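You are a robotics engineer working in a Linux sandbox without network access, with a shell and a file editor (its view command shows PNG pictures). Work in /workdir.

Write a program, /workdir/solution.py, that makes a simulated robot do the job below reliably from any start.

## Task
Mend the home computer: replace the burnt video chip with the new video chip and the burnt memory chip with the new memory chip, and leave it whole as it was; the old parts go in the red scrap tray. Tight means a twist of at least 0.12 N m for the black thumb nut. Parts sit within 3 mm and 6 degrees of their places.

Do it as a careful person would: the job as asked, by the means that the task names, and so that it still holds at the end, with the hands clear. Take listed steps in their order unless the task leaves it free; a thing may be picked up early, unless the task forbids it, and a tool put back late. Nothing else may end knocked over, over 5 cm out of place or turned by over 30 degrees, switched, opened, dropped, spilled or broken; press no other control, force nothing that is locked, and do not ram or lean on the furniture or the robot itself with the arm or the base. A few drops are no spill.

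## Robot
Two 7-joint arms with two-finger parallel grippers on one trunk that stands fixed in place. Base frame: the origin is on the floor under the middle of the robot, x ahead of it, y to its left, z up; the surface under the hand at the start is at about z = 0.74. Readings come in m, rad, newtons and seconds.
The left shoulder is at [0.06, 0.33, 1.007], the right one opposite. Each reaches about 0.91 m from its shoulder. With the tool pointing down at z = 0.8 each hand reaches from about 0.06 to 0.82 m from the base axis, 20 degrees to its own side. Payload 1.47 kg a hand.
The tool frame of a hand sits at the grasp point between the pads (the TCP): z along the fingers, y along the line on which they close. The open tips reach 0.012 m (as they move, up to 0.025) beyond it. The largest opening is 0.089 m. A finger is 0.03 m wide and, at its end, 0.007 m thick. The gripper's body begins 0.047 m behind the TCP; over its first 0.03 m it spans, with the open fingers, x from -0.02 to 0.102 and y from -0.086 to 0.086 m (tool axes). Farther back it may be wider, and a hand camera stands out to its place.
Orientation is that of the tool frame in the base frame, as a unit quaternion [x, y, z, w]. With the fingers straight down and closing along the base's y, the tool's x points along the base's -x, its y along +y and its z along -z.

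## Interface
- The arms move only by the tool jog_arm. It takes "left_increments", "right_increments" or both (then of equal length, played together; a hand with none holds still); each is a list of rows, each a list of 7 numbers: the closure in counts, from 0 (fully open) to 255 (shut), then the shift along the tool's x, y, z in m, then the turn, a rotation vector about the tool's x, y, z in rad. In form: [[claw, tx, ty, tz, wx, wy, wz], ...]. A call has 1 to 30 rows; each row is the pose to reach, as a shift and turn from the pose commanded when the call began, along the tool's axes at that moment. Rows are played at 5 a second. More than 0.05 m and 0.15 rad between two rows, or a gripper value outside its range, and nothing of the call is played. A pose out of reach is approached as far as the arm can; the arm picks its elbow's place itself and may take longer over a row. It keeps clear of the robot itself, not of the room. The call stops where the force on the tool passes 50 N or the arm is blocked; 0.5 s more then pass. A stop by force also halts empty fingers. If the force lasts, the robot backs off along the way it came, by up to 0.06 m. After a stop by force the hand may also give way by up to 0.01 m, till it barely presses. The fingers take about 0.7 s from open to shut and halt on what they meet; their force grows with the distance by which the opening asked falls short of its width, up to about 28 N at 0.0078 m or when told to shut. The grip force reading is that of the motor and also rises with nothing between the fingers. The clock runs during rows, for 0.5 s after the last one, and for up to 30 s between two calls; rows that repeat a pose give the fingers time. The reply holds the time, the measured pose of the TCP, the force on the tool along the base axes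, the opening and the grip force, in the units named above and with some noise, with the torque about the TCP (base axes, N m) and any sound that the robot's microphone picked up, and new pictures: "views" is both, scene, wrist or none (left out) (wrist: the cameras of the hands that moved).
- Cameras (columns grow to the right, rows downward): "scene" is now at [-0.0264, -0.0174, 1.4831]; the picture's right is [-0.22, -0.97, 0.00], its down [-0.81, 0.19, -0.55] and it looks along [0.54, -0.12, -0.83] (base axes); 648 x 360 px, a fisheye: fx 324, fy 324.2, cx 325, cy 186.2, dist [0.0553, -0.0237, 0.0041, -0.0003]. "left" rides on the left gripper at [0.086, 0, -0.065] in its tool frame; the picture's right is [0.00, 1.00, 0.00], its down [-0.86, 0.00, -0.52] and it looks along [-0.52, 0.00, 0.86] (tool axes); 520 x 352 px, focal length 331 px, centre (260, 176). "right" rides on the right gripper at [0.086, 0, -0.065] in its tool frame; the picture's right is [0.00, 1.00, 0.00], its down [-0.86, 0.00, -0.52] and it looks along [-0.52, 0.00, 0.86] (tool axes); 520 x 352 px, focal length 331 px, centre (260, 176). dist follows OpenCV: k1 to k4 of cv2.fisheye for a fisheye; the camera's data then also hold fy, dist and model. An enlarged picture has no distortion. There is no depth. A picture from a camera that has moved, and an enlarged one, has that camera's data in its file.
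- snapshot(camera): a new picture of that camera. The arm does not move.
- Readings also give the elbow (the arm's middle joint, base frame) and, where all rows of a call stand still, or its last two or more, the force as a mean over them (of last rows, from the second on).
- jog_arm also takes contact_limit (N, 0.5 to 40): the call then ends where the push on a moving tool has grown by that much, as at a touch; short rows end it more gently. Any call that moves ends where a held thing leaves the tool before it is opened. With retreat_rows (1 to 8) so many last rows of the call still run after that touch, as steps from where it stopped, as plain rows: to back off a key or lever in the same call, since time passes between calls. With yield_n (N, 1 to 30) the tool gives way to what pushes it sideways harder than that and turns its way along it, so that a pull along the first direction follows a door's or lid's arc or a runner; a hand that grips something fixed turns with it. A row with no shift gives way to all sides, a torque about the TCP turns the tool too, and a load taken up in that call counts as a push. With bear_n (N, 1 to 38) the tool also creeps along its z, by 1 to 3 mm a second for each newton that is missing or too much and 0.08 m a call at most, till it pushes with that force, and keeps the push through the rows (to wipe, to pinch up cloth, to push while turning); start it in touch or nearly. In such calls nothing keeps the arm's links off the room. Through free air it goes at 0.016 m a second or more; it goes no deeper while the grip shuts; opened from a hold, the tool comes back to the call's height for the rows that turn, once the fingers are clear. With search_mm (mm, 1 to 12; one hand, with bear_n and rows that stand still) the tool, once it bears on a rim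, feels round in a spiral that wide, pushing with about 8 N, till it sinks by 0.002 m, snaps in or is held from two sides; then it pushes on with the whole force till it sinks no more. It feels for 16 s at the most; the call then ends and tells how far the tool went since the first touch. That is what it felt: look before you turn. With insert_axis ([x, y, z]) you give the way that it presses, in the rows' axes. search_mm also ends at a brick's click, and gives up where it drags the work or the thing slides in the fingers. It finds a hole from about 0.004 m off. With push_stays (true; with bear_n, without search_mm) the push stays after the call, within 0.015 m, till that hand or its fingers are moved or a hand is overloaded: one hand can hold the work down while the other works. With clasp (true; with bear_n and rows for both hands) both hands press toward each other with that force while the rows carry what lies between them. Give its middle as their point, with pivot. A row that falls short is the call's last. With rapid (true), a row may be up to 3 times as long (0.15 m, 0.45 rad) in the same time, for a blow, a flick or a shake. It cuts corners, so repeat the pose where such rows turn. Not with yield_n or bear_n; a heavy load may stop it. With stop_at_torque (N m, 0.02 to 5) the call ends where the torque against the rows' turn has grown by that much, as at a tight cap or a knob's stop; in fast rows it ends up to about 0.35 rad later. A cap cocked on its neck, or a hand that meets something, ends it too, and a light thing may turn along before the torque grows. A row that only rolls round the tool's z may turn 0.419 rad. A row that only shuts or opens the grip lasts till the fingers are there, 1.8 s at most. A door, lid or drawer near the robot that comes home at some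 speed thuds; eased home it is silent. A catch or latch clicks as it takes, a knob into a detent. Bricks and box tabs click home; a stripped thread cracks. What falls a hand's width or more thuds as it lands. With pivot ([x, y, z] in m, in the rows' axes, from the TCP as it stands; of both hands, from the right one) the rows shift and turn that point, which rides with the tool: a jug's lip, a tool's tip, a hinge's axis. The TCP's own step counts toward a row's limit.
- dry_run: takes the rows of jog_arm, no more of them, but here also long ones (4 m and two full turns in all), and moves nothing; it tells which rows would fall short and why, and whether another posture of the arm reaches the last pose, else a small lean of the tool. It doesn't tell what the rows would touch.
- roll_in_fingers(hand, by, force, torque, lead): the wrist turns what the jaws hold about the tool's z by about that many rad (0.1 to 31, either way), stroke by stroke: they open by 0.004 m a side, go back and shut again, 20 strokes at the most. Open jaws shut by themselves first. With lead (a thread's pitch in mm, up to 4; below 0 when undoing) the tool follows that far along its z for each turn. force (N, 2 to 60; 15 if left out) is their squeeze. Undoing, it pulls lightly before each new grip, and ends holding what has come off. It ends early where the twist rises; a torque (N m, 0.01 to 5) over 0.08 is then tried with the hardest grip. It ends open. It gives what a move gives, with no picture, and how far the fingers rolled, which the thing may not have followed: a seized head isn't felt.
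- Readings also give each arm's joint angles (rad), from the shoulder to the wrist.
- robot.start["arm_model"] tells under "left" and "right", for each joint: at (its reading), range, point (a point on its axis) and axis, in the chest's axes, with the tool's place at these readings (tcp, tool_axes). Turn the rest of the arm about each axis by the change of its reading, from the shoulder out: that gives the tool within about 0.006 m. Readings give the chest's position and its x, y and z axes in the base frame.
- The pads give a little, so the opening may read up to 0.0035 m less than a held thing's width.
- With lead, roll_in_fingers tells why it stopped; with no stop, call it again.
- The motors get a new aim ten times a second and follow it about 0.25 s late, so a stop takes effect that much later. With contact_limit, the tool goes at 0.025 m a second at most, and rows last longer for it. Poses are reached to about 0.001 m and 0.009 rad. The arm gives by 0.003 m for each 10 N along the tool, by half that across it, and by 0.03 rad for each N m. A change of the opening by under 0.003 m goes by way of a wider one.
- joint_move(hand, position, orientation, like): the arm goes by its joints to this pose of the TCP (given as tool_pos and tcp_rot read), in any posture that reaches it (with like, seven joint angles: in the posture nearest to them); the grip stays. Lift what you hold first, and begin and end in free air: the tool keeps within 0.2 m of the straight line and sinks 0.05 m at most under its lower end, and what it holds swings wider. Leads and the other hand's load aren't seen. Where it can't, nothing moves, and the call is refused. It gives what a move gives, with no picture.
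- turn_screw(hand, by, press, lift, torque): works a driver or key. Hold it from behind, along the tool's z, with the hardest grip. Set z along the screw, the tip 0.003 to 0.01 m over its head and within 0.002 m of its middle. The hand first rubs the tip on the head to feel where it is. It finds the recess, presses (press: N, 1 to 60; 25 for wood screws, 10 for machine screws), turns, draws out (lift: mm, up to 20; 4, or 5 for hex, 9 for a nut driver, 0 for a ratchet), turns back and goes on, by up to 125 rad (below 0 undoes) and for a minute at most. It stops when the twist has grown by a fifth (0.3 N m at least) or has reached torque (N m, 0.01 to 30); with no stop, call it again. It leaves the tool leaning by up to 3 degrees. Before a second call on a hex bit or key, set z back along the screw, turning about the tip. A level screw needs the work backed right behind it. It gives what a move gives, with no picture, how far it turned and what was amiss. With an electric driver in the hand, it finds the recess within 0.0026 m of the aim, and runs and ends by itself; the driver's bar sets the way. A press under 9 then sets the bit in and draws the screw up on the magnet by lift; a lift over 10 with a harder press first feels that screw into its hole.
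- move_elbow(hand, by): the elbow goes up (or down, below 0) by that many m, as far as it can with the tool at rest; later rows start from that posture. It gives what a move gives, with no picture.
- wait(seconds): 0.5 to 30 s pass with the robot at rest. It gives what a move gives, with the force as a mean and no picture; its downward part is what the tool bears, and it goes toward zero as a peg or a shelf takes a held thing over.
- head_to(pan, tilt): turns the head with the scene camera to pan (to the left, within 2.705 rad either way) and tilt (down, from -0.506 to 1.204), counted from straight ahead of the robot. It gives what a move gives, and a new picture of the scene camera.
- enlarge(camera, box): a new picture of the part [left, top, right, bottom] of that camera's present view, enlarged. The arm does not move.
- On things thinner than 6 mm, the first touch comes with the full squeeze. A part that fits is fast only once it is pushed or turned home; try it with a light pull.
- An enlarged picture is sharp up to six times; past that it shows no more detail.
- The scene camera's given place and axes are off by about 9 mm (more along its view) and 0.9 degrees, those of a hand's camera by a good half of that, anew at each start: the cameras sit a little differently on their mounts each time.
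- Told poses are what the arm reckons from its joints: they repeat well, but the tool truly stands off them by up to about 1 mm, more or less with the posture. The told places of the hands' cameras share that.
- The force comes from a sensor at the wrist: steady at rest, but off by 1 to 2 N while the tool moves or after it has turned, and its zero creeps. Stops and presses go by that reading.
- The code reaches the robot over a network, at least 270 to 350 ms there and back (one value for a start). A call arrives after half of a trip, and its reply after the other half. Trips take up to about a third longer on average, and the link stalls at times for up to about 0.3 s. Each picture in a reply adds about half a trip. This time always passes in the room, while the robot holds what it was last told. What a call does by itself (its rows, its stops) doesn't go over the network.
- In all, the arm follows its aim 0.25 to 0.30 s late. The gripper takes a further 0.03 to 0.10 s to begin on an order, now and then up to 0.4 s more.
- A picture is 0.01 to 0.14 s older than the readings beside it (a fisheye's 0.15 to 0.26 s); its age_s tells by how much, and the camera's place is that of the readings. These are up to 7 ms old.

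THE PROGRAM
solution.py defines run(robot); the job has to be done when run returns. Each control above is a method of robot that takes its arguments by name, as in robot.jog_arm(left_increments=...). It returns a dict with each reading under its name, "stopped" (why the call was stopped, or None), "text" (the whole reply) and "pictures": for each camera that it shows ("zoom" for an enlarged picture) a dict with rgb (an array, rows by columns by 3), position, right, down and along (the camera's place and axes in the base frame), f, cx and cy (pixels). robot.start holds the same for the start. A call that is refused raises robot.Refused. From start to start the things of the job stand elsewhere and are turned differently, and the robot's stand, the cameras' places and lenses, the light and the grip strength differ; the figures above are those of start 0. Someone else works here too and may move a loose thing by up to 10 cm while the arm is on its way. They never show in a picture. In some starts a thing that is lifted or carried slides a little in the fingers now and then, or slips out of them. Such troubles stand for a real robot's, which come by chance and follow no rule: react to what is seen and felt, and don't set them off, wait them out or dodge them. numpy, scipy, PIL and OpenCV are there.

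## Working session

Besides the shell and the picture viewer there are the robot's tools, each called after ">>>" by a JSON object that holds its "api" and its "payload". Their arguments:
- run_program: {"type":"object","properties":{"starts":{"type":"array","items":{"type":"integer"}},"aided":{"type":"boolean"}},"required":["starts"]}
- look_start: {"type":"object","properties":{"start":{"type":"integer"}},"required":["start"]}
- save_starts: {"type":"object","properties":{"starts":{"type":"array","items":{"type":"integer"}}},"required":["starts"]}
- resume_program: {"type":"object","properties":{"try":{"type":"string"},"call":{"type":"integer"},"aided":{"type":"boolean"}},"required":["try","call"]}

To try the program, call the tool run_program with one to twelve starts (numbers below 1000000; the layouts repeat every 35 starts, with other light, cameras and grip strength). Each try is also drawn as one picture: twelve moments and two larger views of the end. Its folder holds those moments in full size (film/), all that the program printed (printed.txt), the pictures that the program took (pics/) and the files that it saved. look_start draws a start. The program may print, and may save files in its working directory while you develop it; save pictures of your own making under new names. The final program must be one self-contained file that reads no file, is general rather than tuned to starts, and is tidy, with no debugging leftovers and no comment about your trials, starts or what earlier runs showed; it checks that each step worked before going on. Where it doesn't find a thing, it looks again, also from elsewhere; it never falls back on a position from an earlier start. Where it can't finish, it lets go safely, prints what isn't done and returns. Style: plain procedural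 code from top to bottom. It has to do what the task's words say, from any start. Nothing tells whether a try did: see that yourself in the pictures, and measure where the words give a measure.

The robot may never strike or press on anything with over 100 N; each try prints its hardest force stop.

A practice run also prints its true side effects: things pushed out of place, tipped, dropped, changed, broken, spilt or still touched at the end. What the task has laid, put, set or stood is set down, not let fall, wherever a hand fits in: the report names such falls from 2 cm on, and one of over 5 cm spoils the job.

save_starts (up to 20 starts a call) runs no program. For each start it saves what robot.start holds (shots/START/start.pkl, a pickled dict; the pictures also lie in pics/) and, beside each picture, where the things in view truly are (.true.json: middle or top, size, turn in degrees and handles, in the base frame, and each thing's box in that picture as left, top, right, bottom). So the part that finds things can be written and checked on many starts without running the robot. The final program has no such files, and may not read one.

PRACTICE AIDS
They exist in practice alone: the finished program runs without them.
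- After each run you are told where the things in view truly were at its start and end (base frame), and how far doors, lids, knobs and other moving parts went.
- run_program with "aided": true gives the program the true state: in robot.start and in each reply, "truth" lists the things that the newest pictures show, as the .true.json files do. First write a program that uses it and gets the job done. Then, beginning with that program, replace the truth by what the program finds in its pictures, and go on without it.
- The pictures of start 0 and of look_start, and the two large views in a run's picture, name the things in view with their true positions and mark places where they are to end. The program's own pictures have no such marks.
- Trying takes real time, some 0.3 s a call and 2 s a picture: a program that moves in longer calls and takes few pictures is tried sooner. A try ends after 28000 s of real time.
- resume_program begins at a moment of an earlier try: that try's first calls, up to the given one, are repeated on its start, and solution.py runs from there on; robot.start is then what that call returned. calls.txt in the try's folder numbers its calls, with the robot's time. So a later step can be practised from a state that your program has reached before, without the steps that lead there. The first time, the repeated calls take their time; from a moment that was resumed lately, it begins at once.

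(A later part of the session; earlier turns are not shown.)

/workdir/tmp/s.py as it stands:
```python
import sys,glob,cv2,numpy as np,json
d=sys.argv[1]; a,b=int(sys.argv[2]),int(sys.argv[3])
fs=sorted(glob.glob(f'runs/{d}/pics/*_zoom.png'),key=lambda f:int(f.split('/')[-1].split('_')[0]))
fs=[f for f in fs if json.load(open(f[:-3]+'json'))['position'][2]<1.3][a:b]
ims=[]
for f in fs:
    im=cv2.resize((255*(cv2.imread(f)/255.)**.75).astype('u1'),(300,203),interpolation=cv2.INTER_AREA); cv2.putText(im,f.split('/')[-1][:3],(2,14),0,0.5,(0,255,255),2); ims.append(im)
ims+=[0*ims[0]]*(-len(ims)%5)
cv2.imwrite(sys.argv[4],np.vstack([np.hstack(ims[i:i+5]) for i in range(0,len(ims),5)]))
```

View /workdir/tmp/a.png

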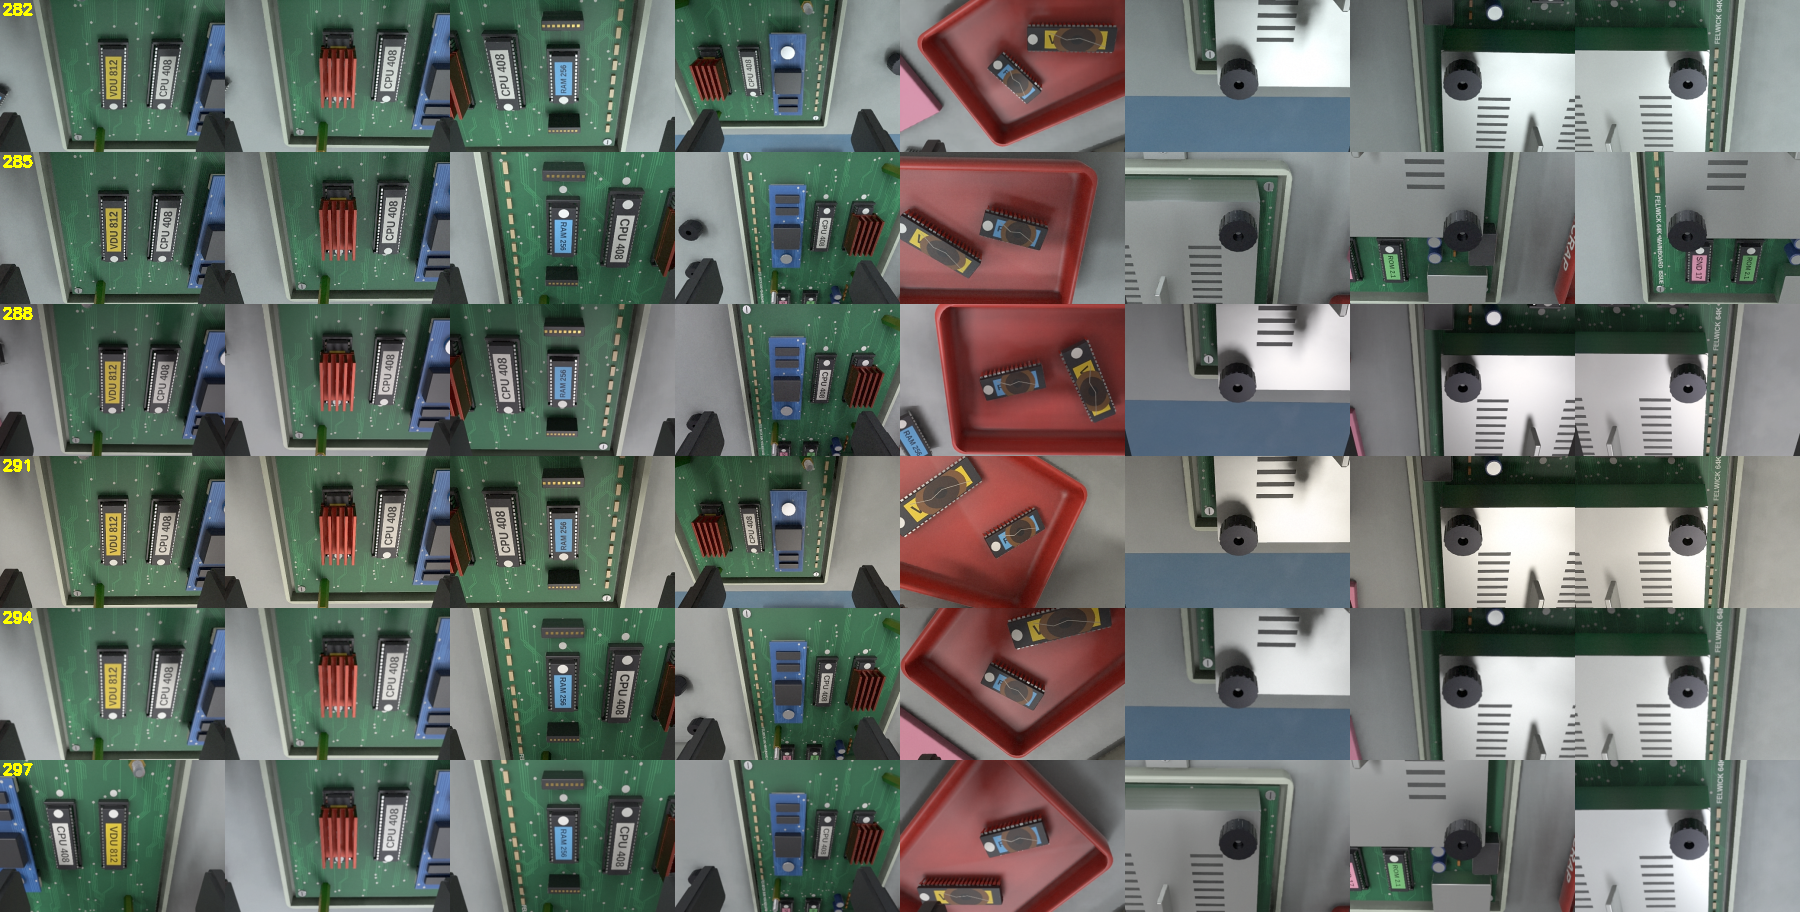

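View /workdir/tmp/b.png

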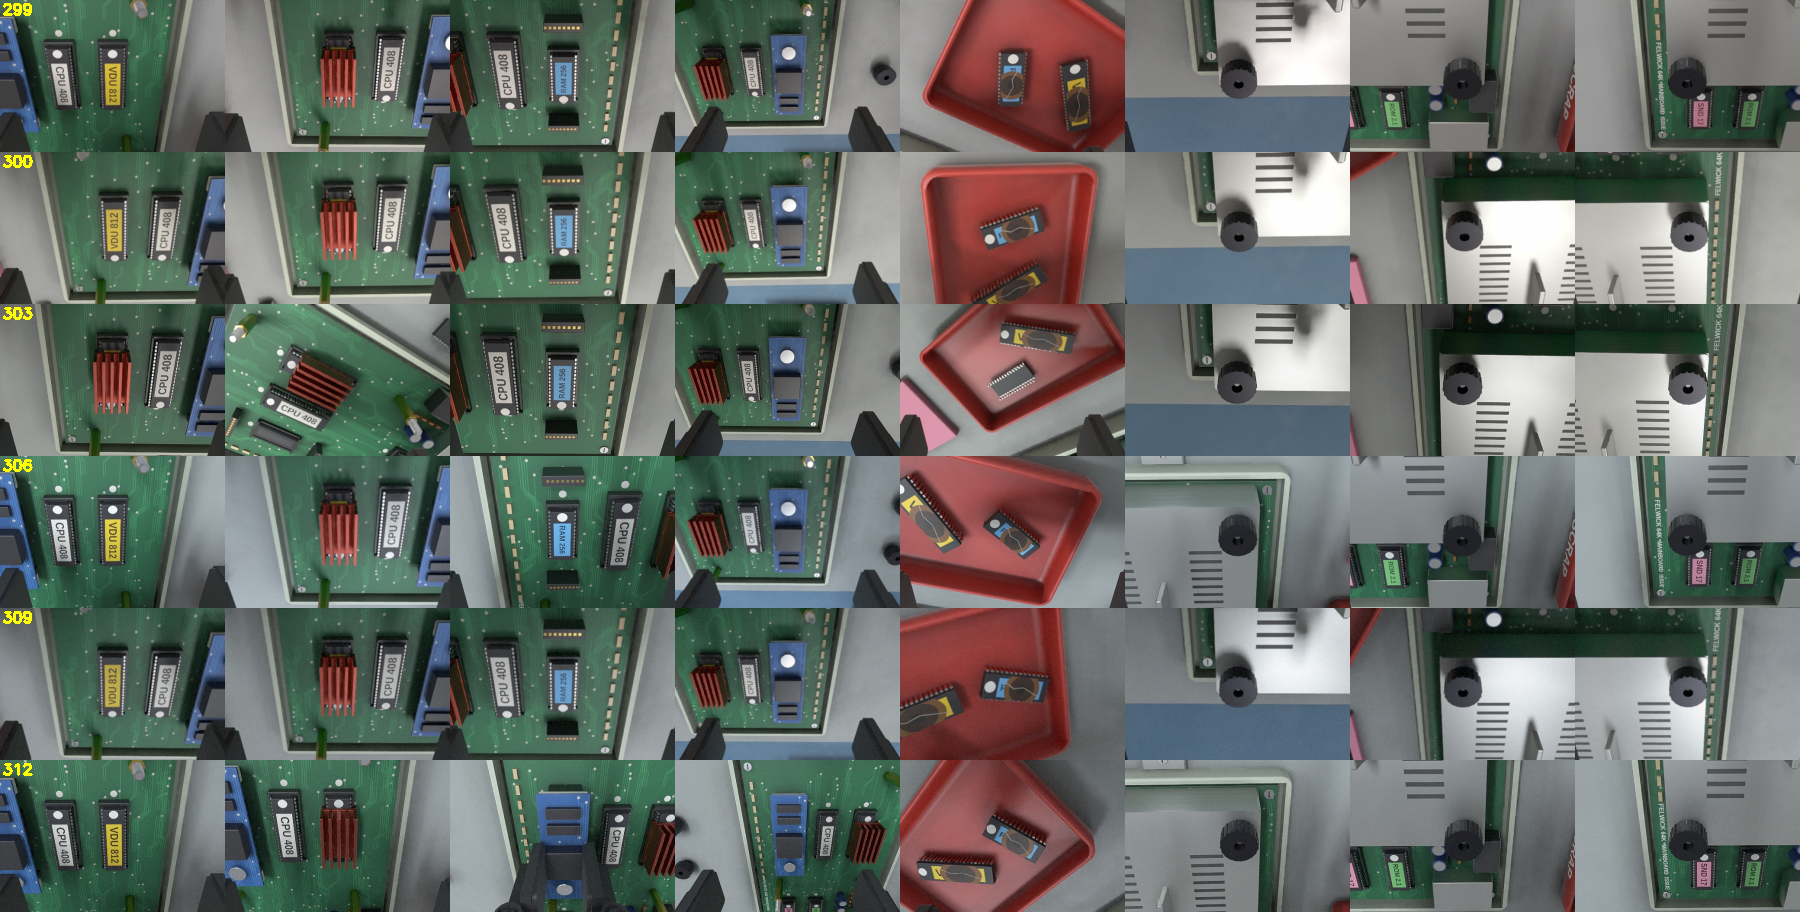

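```bash
cd /workdir && python3 tmp/s.py 042_start303 9 17 tmp/c.png; python3 tmp/s.py 042_start312 18 27 tmp/d.png; cat runs/042_start303/printed.txt | tail -30; echo ----; cat runs/042_start312/printed.txt | tail -30; ls runs/042_start303
```

```text
Setback: the burnt memory chip slipped out of the fingers
Both chips are replaced and the computer is shut again.
----
Setback: the clock board needs a better grip
Both chips are replaced and the computer is shut again.
calls.txt
film
film.png
pics
printed.txt
solution.py
```

View /workdir/tmp/c.png

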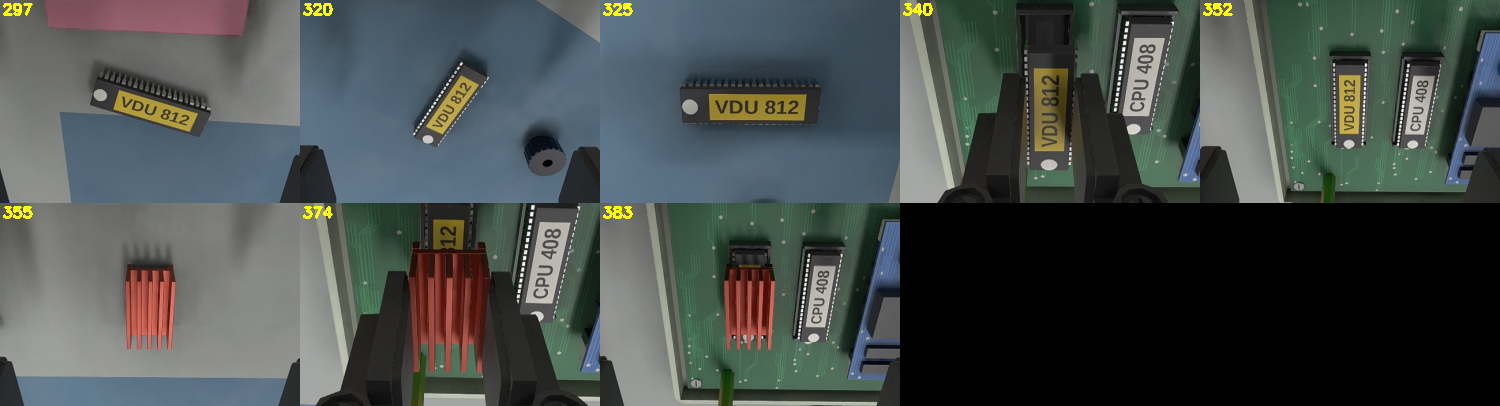

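View /workdir/tmp/d.png

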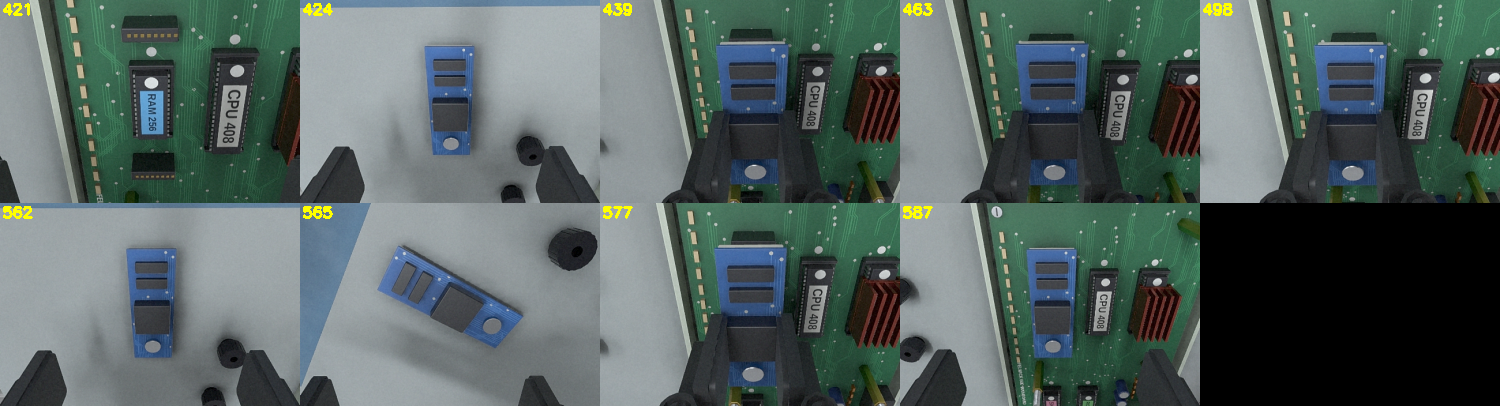

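View /workdir/runs/042_start303/film.png

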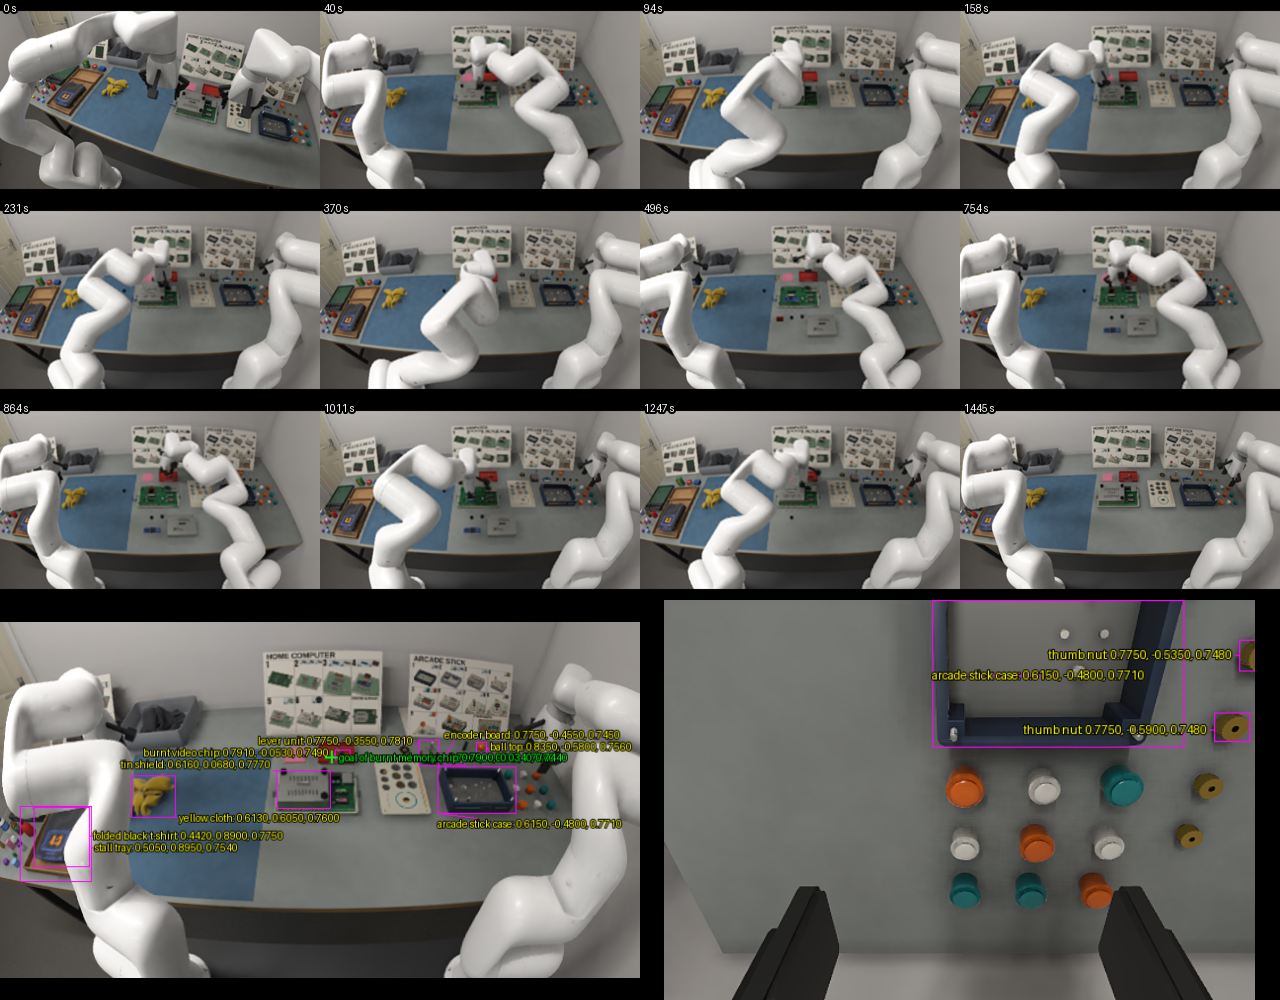

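```bash
cd /workdir && python3 tmp/s.py 042_start303 18 35 tmp/e.png; grep -n "roll_in_fingers\|stop_at_torque" runs/042_start303/calls.txt | tail -12 | cut -c1-260; grep -n "0\.17\|TIGHT" solution.py
```

```text
732:    turns = np.arange(-sweep, min(sweep + DEG, np.pi - DEG), (15 if span_of(shapes) < 0.17 else 5) * DEG)
1232:            (0, 0.12), (0, -0.05), (-0.17, 0.14), (-0.17, -0.12), (0.15, 0.12), (0.15, -0.1))]
1715:TIGHT = 0.17  # N m: the twist asked for, with room for the error of the sensor
1821:        if READING[hand + "_moment"][2] - zero > TIGHT:
1837:        reply = turn_wrist(robot, hand, -WRIST_RANGE, THREAD_PITCH * (stroke < 7), stop_at_torque=TIGHT)
```

View /workdir/tmp/e.png

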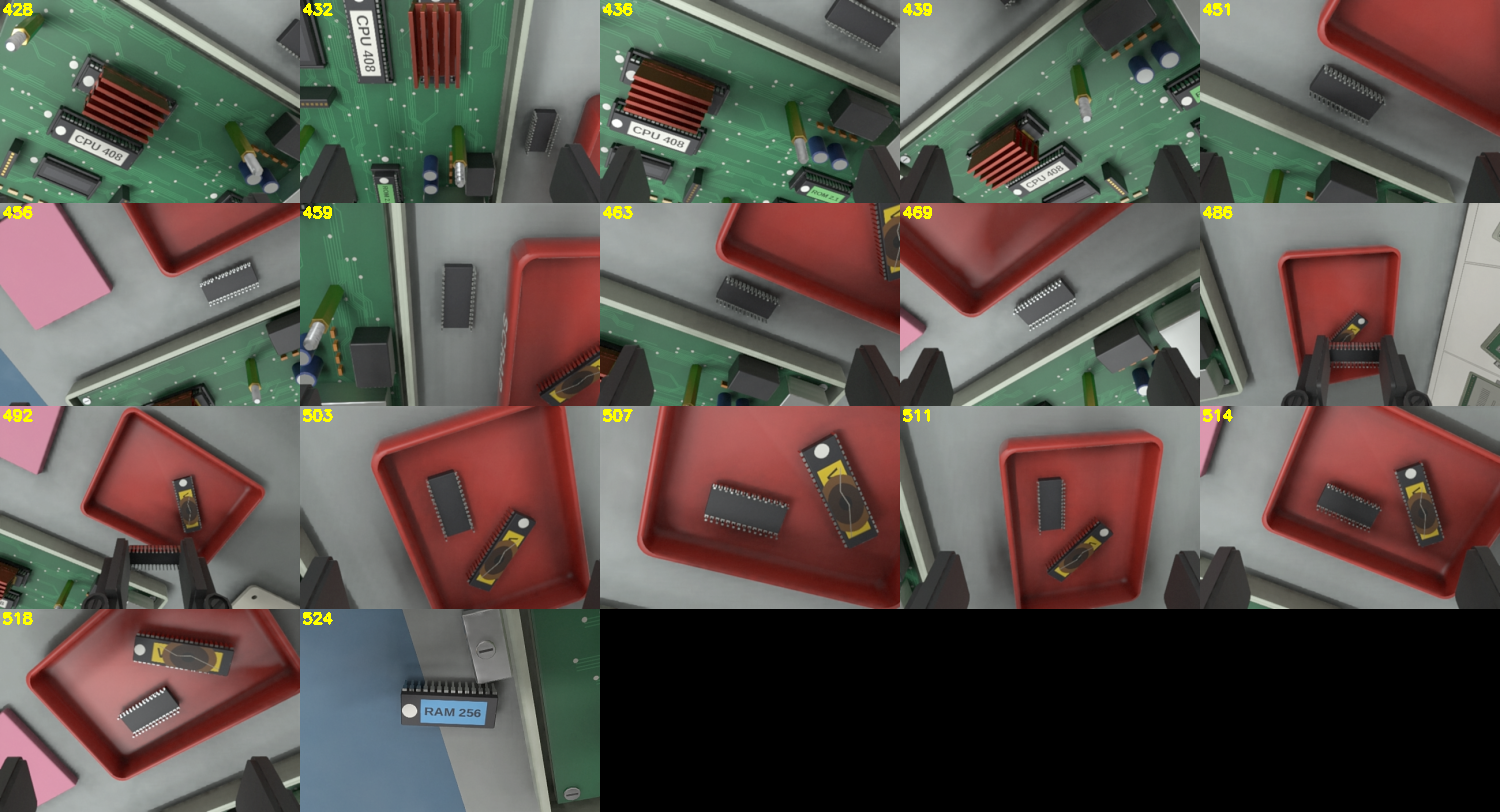

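```bash
cd /workdir && sed -n 1808,1875p solution.py; grep -n "truth\|open(\|imwrite\|pickle" solution.py; for d in runs/042_*; do echo "$d: $(tr '\n' '|' < $d/printed.txt)"; cmp $d/solution.py solution.py; done
```

```text
def tighten(robot, hand):
    """Turn the held nut home; tells whether it is then felt to bear the twist of a tight nut.

    After a stop the wrist swings back and slackens the nut, so these last turns have none.
    """
    turn_wrist(robot, hand, 1.5, regrip=True)
    turn_wrist(robot, hand, -0.5)
    set_opening(robot, hand, READING[hand + "_opening"] + PLAY)
    zero = READING[hand + "_moment"][2]
    set_opening(robot, hand, 0.0)
    for _ in range(12):
        turn_wrist(robot, hand, wrist_of(hand) - 0.1)
        if READING[hand + "_moment"][2] - zero > TIGHT:
            return True
    return False


def screw_on(robot):
    """Turn the held nut down its stud till it is tight, and let go."""
    hand, name = HELD["hand"], HELD["name"]
    grip = proper_grips(name)[0]
    centred = in_reach(hand, pointing((seat_of(name) @ grip)[:3, 3] + UP * THREAD_LENGTH, usual_yaw(hand)))
    set_opening(robot, hand, READING[hand + "_opening"] + PLAY)
    settle(robot, hand, centred)
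    set_opening(robot, hand, 0.0)
    HELD["grip"] = np.linalg.inv(grip)
    glide(robot, hand, moved(centred, -UP * MM))
    for stroke in range(14):
        reply = turn_wrist(robot, hand, -WRIST_RANGE, THREAD_PITCH * (stroke < 7), stop_at_torque=TIGHT)
        if reply["stopped"] and tighten(robot, hand):
            release(robot)
            return
        turn_wrist(robot, hand, WRIST_RANGE, regrip=True)
    release(robot)
    raise Setback(f"the {name} does not get tight")


# ---------------------------------------------------------------- the job

def take_off(robot, name, failed):
    """Take a part off the computer and stand it on the bench."""
    take(robot, name, failed)
    put_aside(robot)
    if name == "shield":
        SURVEYS.append(survey(robot)[0])


def scrap(robot, name, failed):
    """Pull a burnt chip and lay it in the scrap tray; one that fell in there may stay if it can't be taken."""
    tray = THINGS["scrap tray"]
    if not tray["sure"]:
        locate(robot, "scrap tray")
    try:
        take(robot, name, failed)
    except Setback:
        if not in_tray(name):
            raise
    if HELD:
        locate(robot, "scrap tray")
        set_down(robot, plan_tray_place())
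    THINGS[name]["sure"] = False
    locate(robot, name)
    if not in_tray(name):
        raise Setback(f"the {name} is not in the tray")


def fit(robot, name, failed):
runs/042_start282: Setback: the fingers missed the heat sink|Setback: the left arm did not get to its goal|Both chips are replaced and the computer is shut again.|
runs/042_start285: Setback: the fingers missed the new memory chip|Both chips are replaced and the computer is shut again.|
runs/042_start288: Both chips are replaced and the computer is shut again.|
runs/042_start291: Both chips are replaced and the computer is shut again.|
runs/042_start294: Setback: the new memory chip slipped out of the fingers|Both chips are replaced and the computer is shut again.|
runs/042_start297: Setback: the new memory chip slipped out of the fingers|Setback: the fingers missed the far left nut|Both chips are replaced and the computer is shut again.|
runs/042_start299: Both chips are replaced and the computer is shut again.|
runs/042_start300: Setback: the fingers missed the heat sink|Both chips are replaced and the computer is shut again.|
runs/042_start303: Setback: the burnt memory chip slipped out of the fingers|Both chips are replaced and the computer is shut again.|
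runs/042_start306: Both chips are replaced and the computer is shut again.|
runs/042_start309: Both chips are replaced and the computer is shut again.|
runs/042_start312: Setback: the clock board needs a better grip|Both chips are replaced and the computer is shut again.|
```

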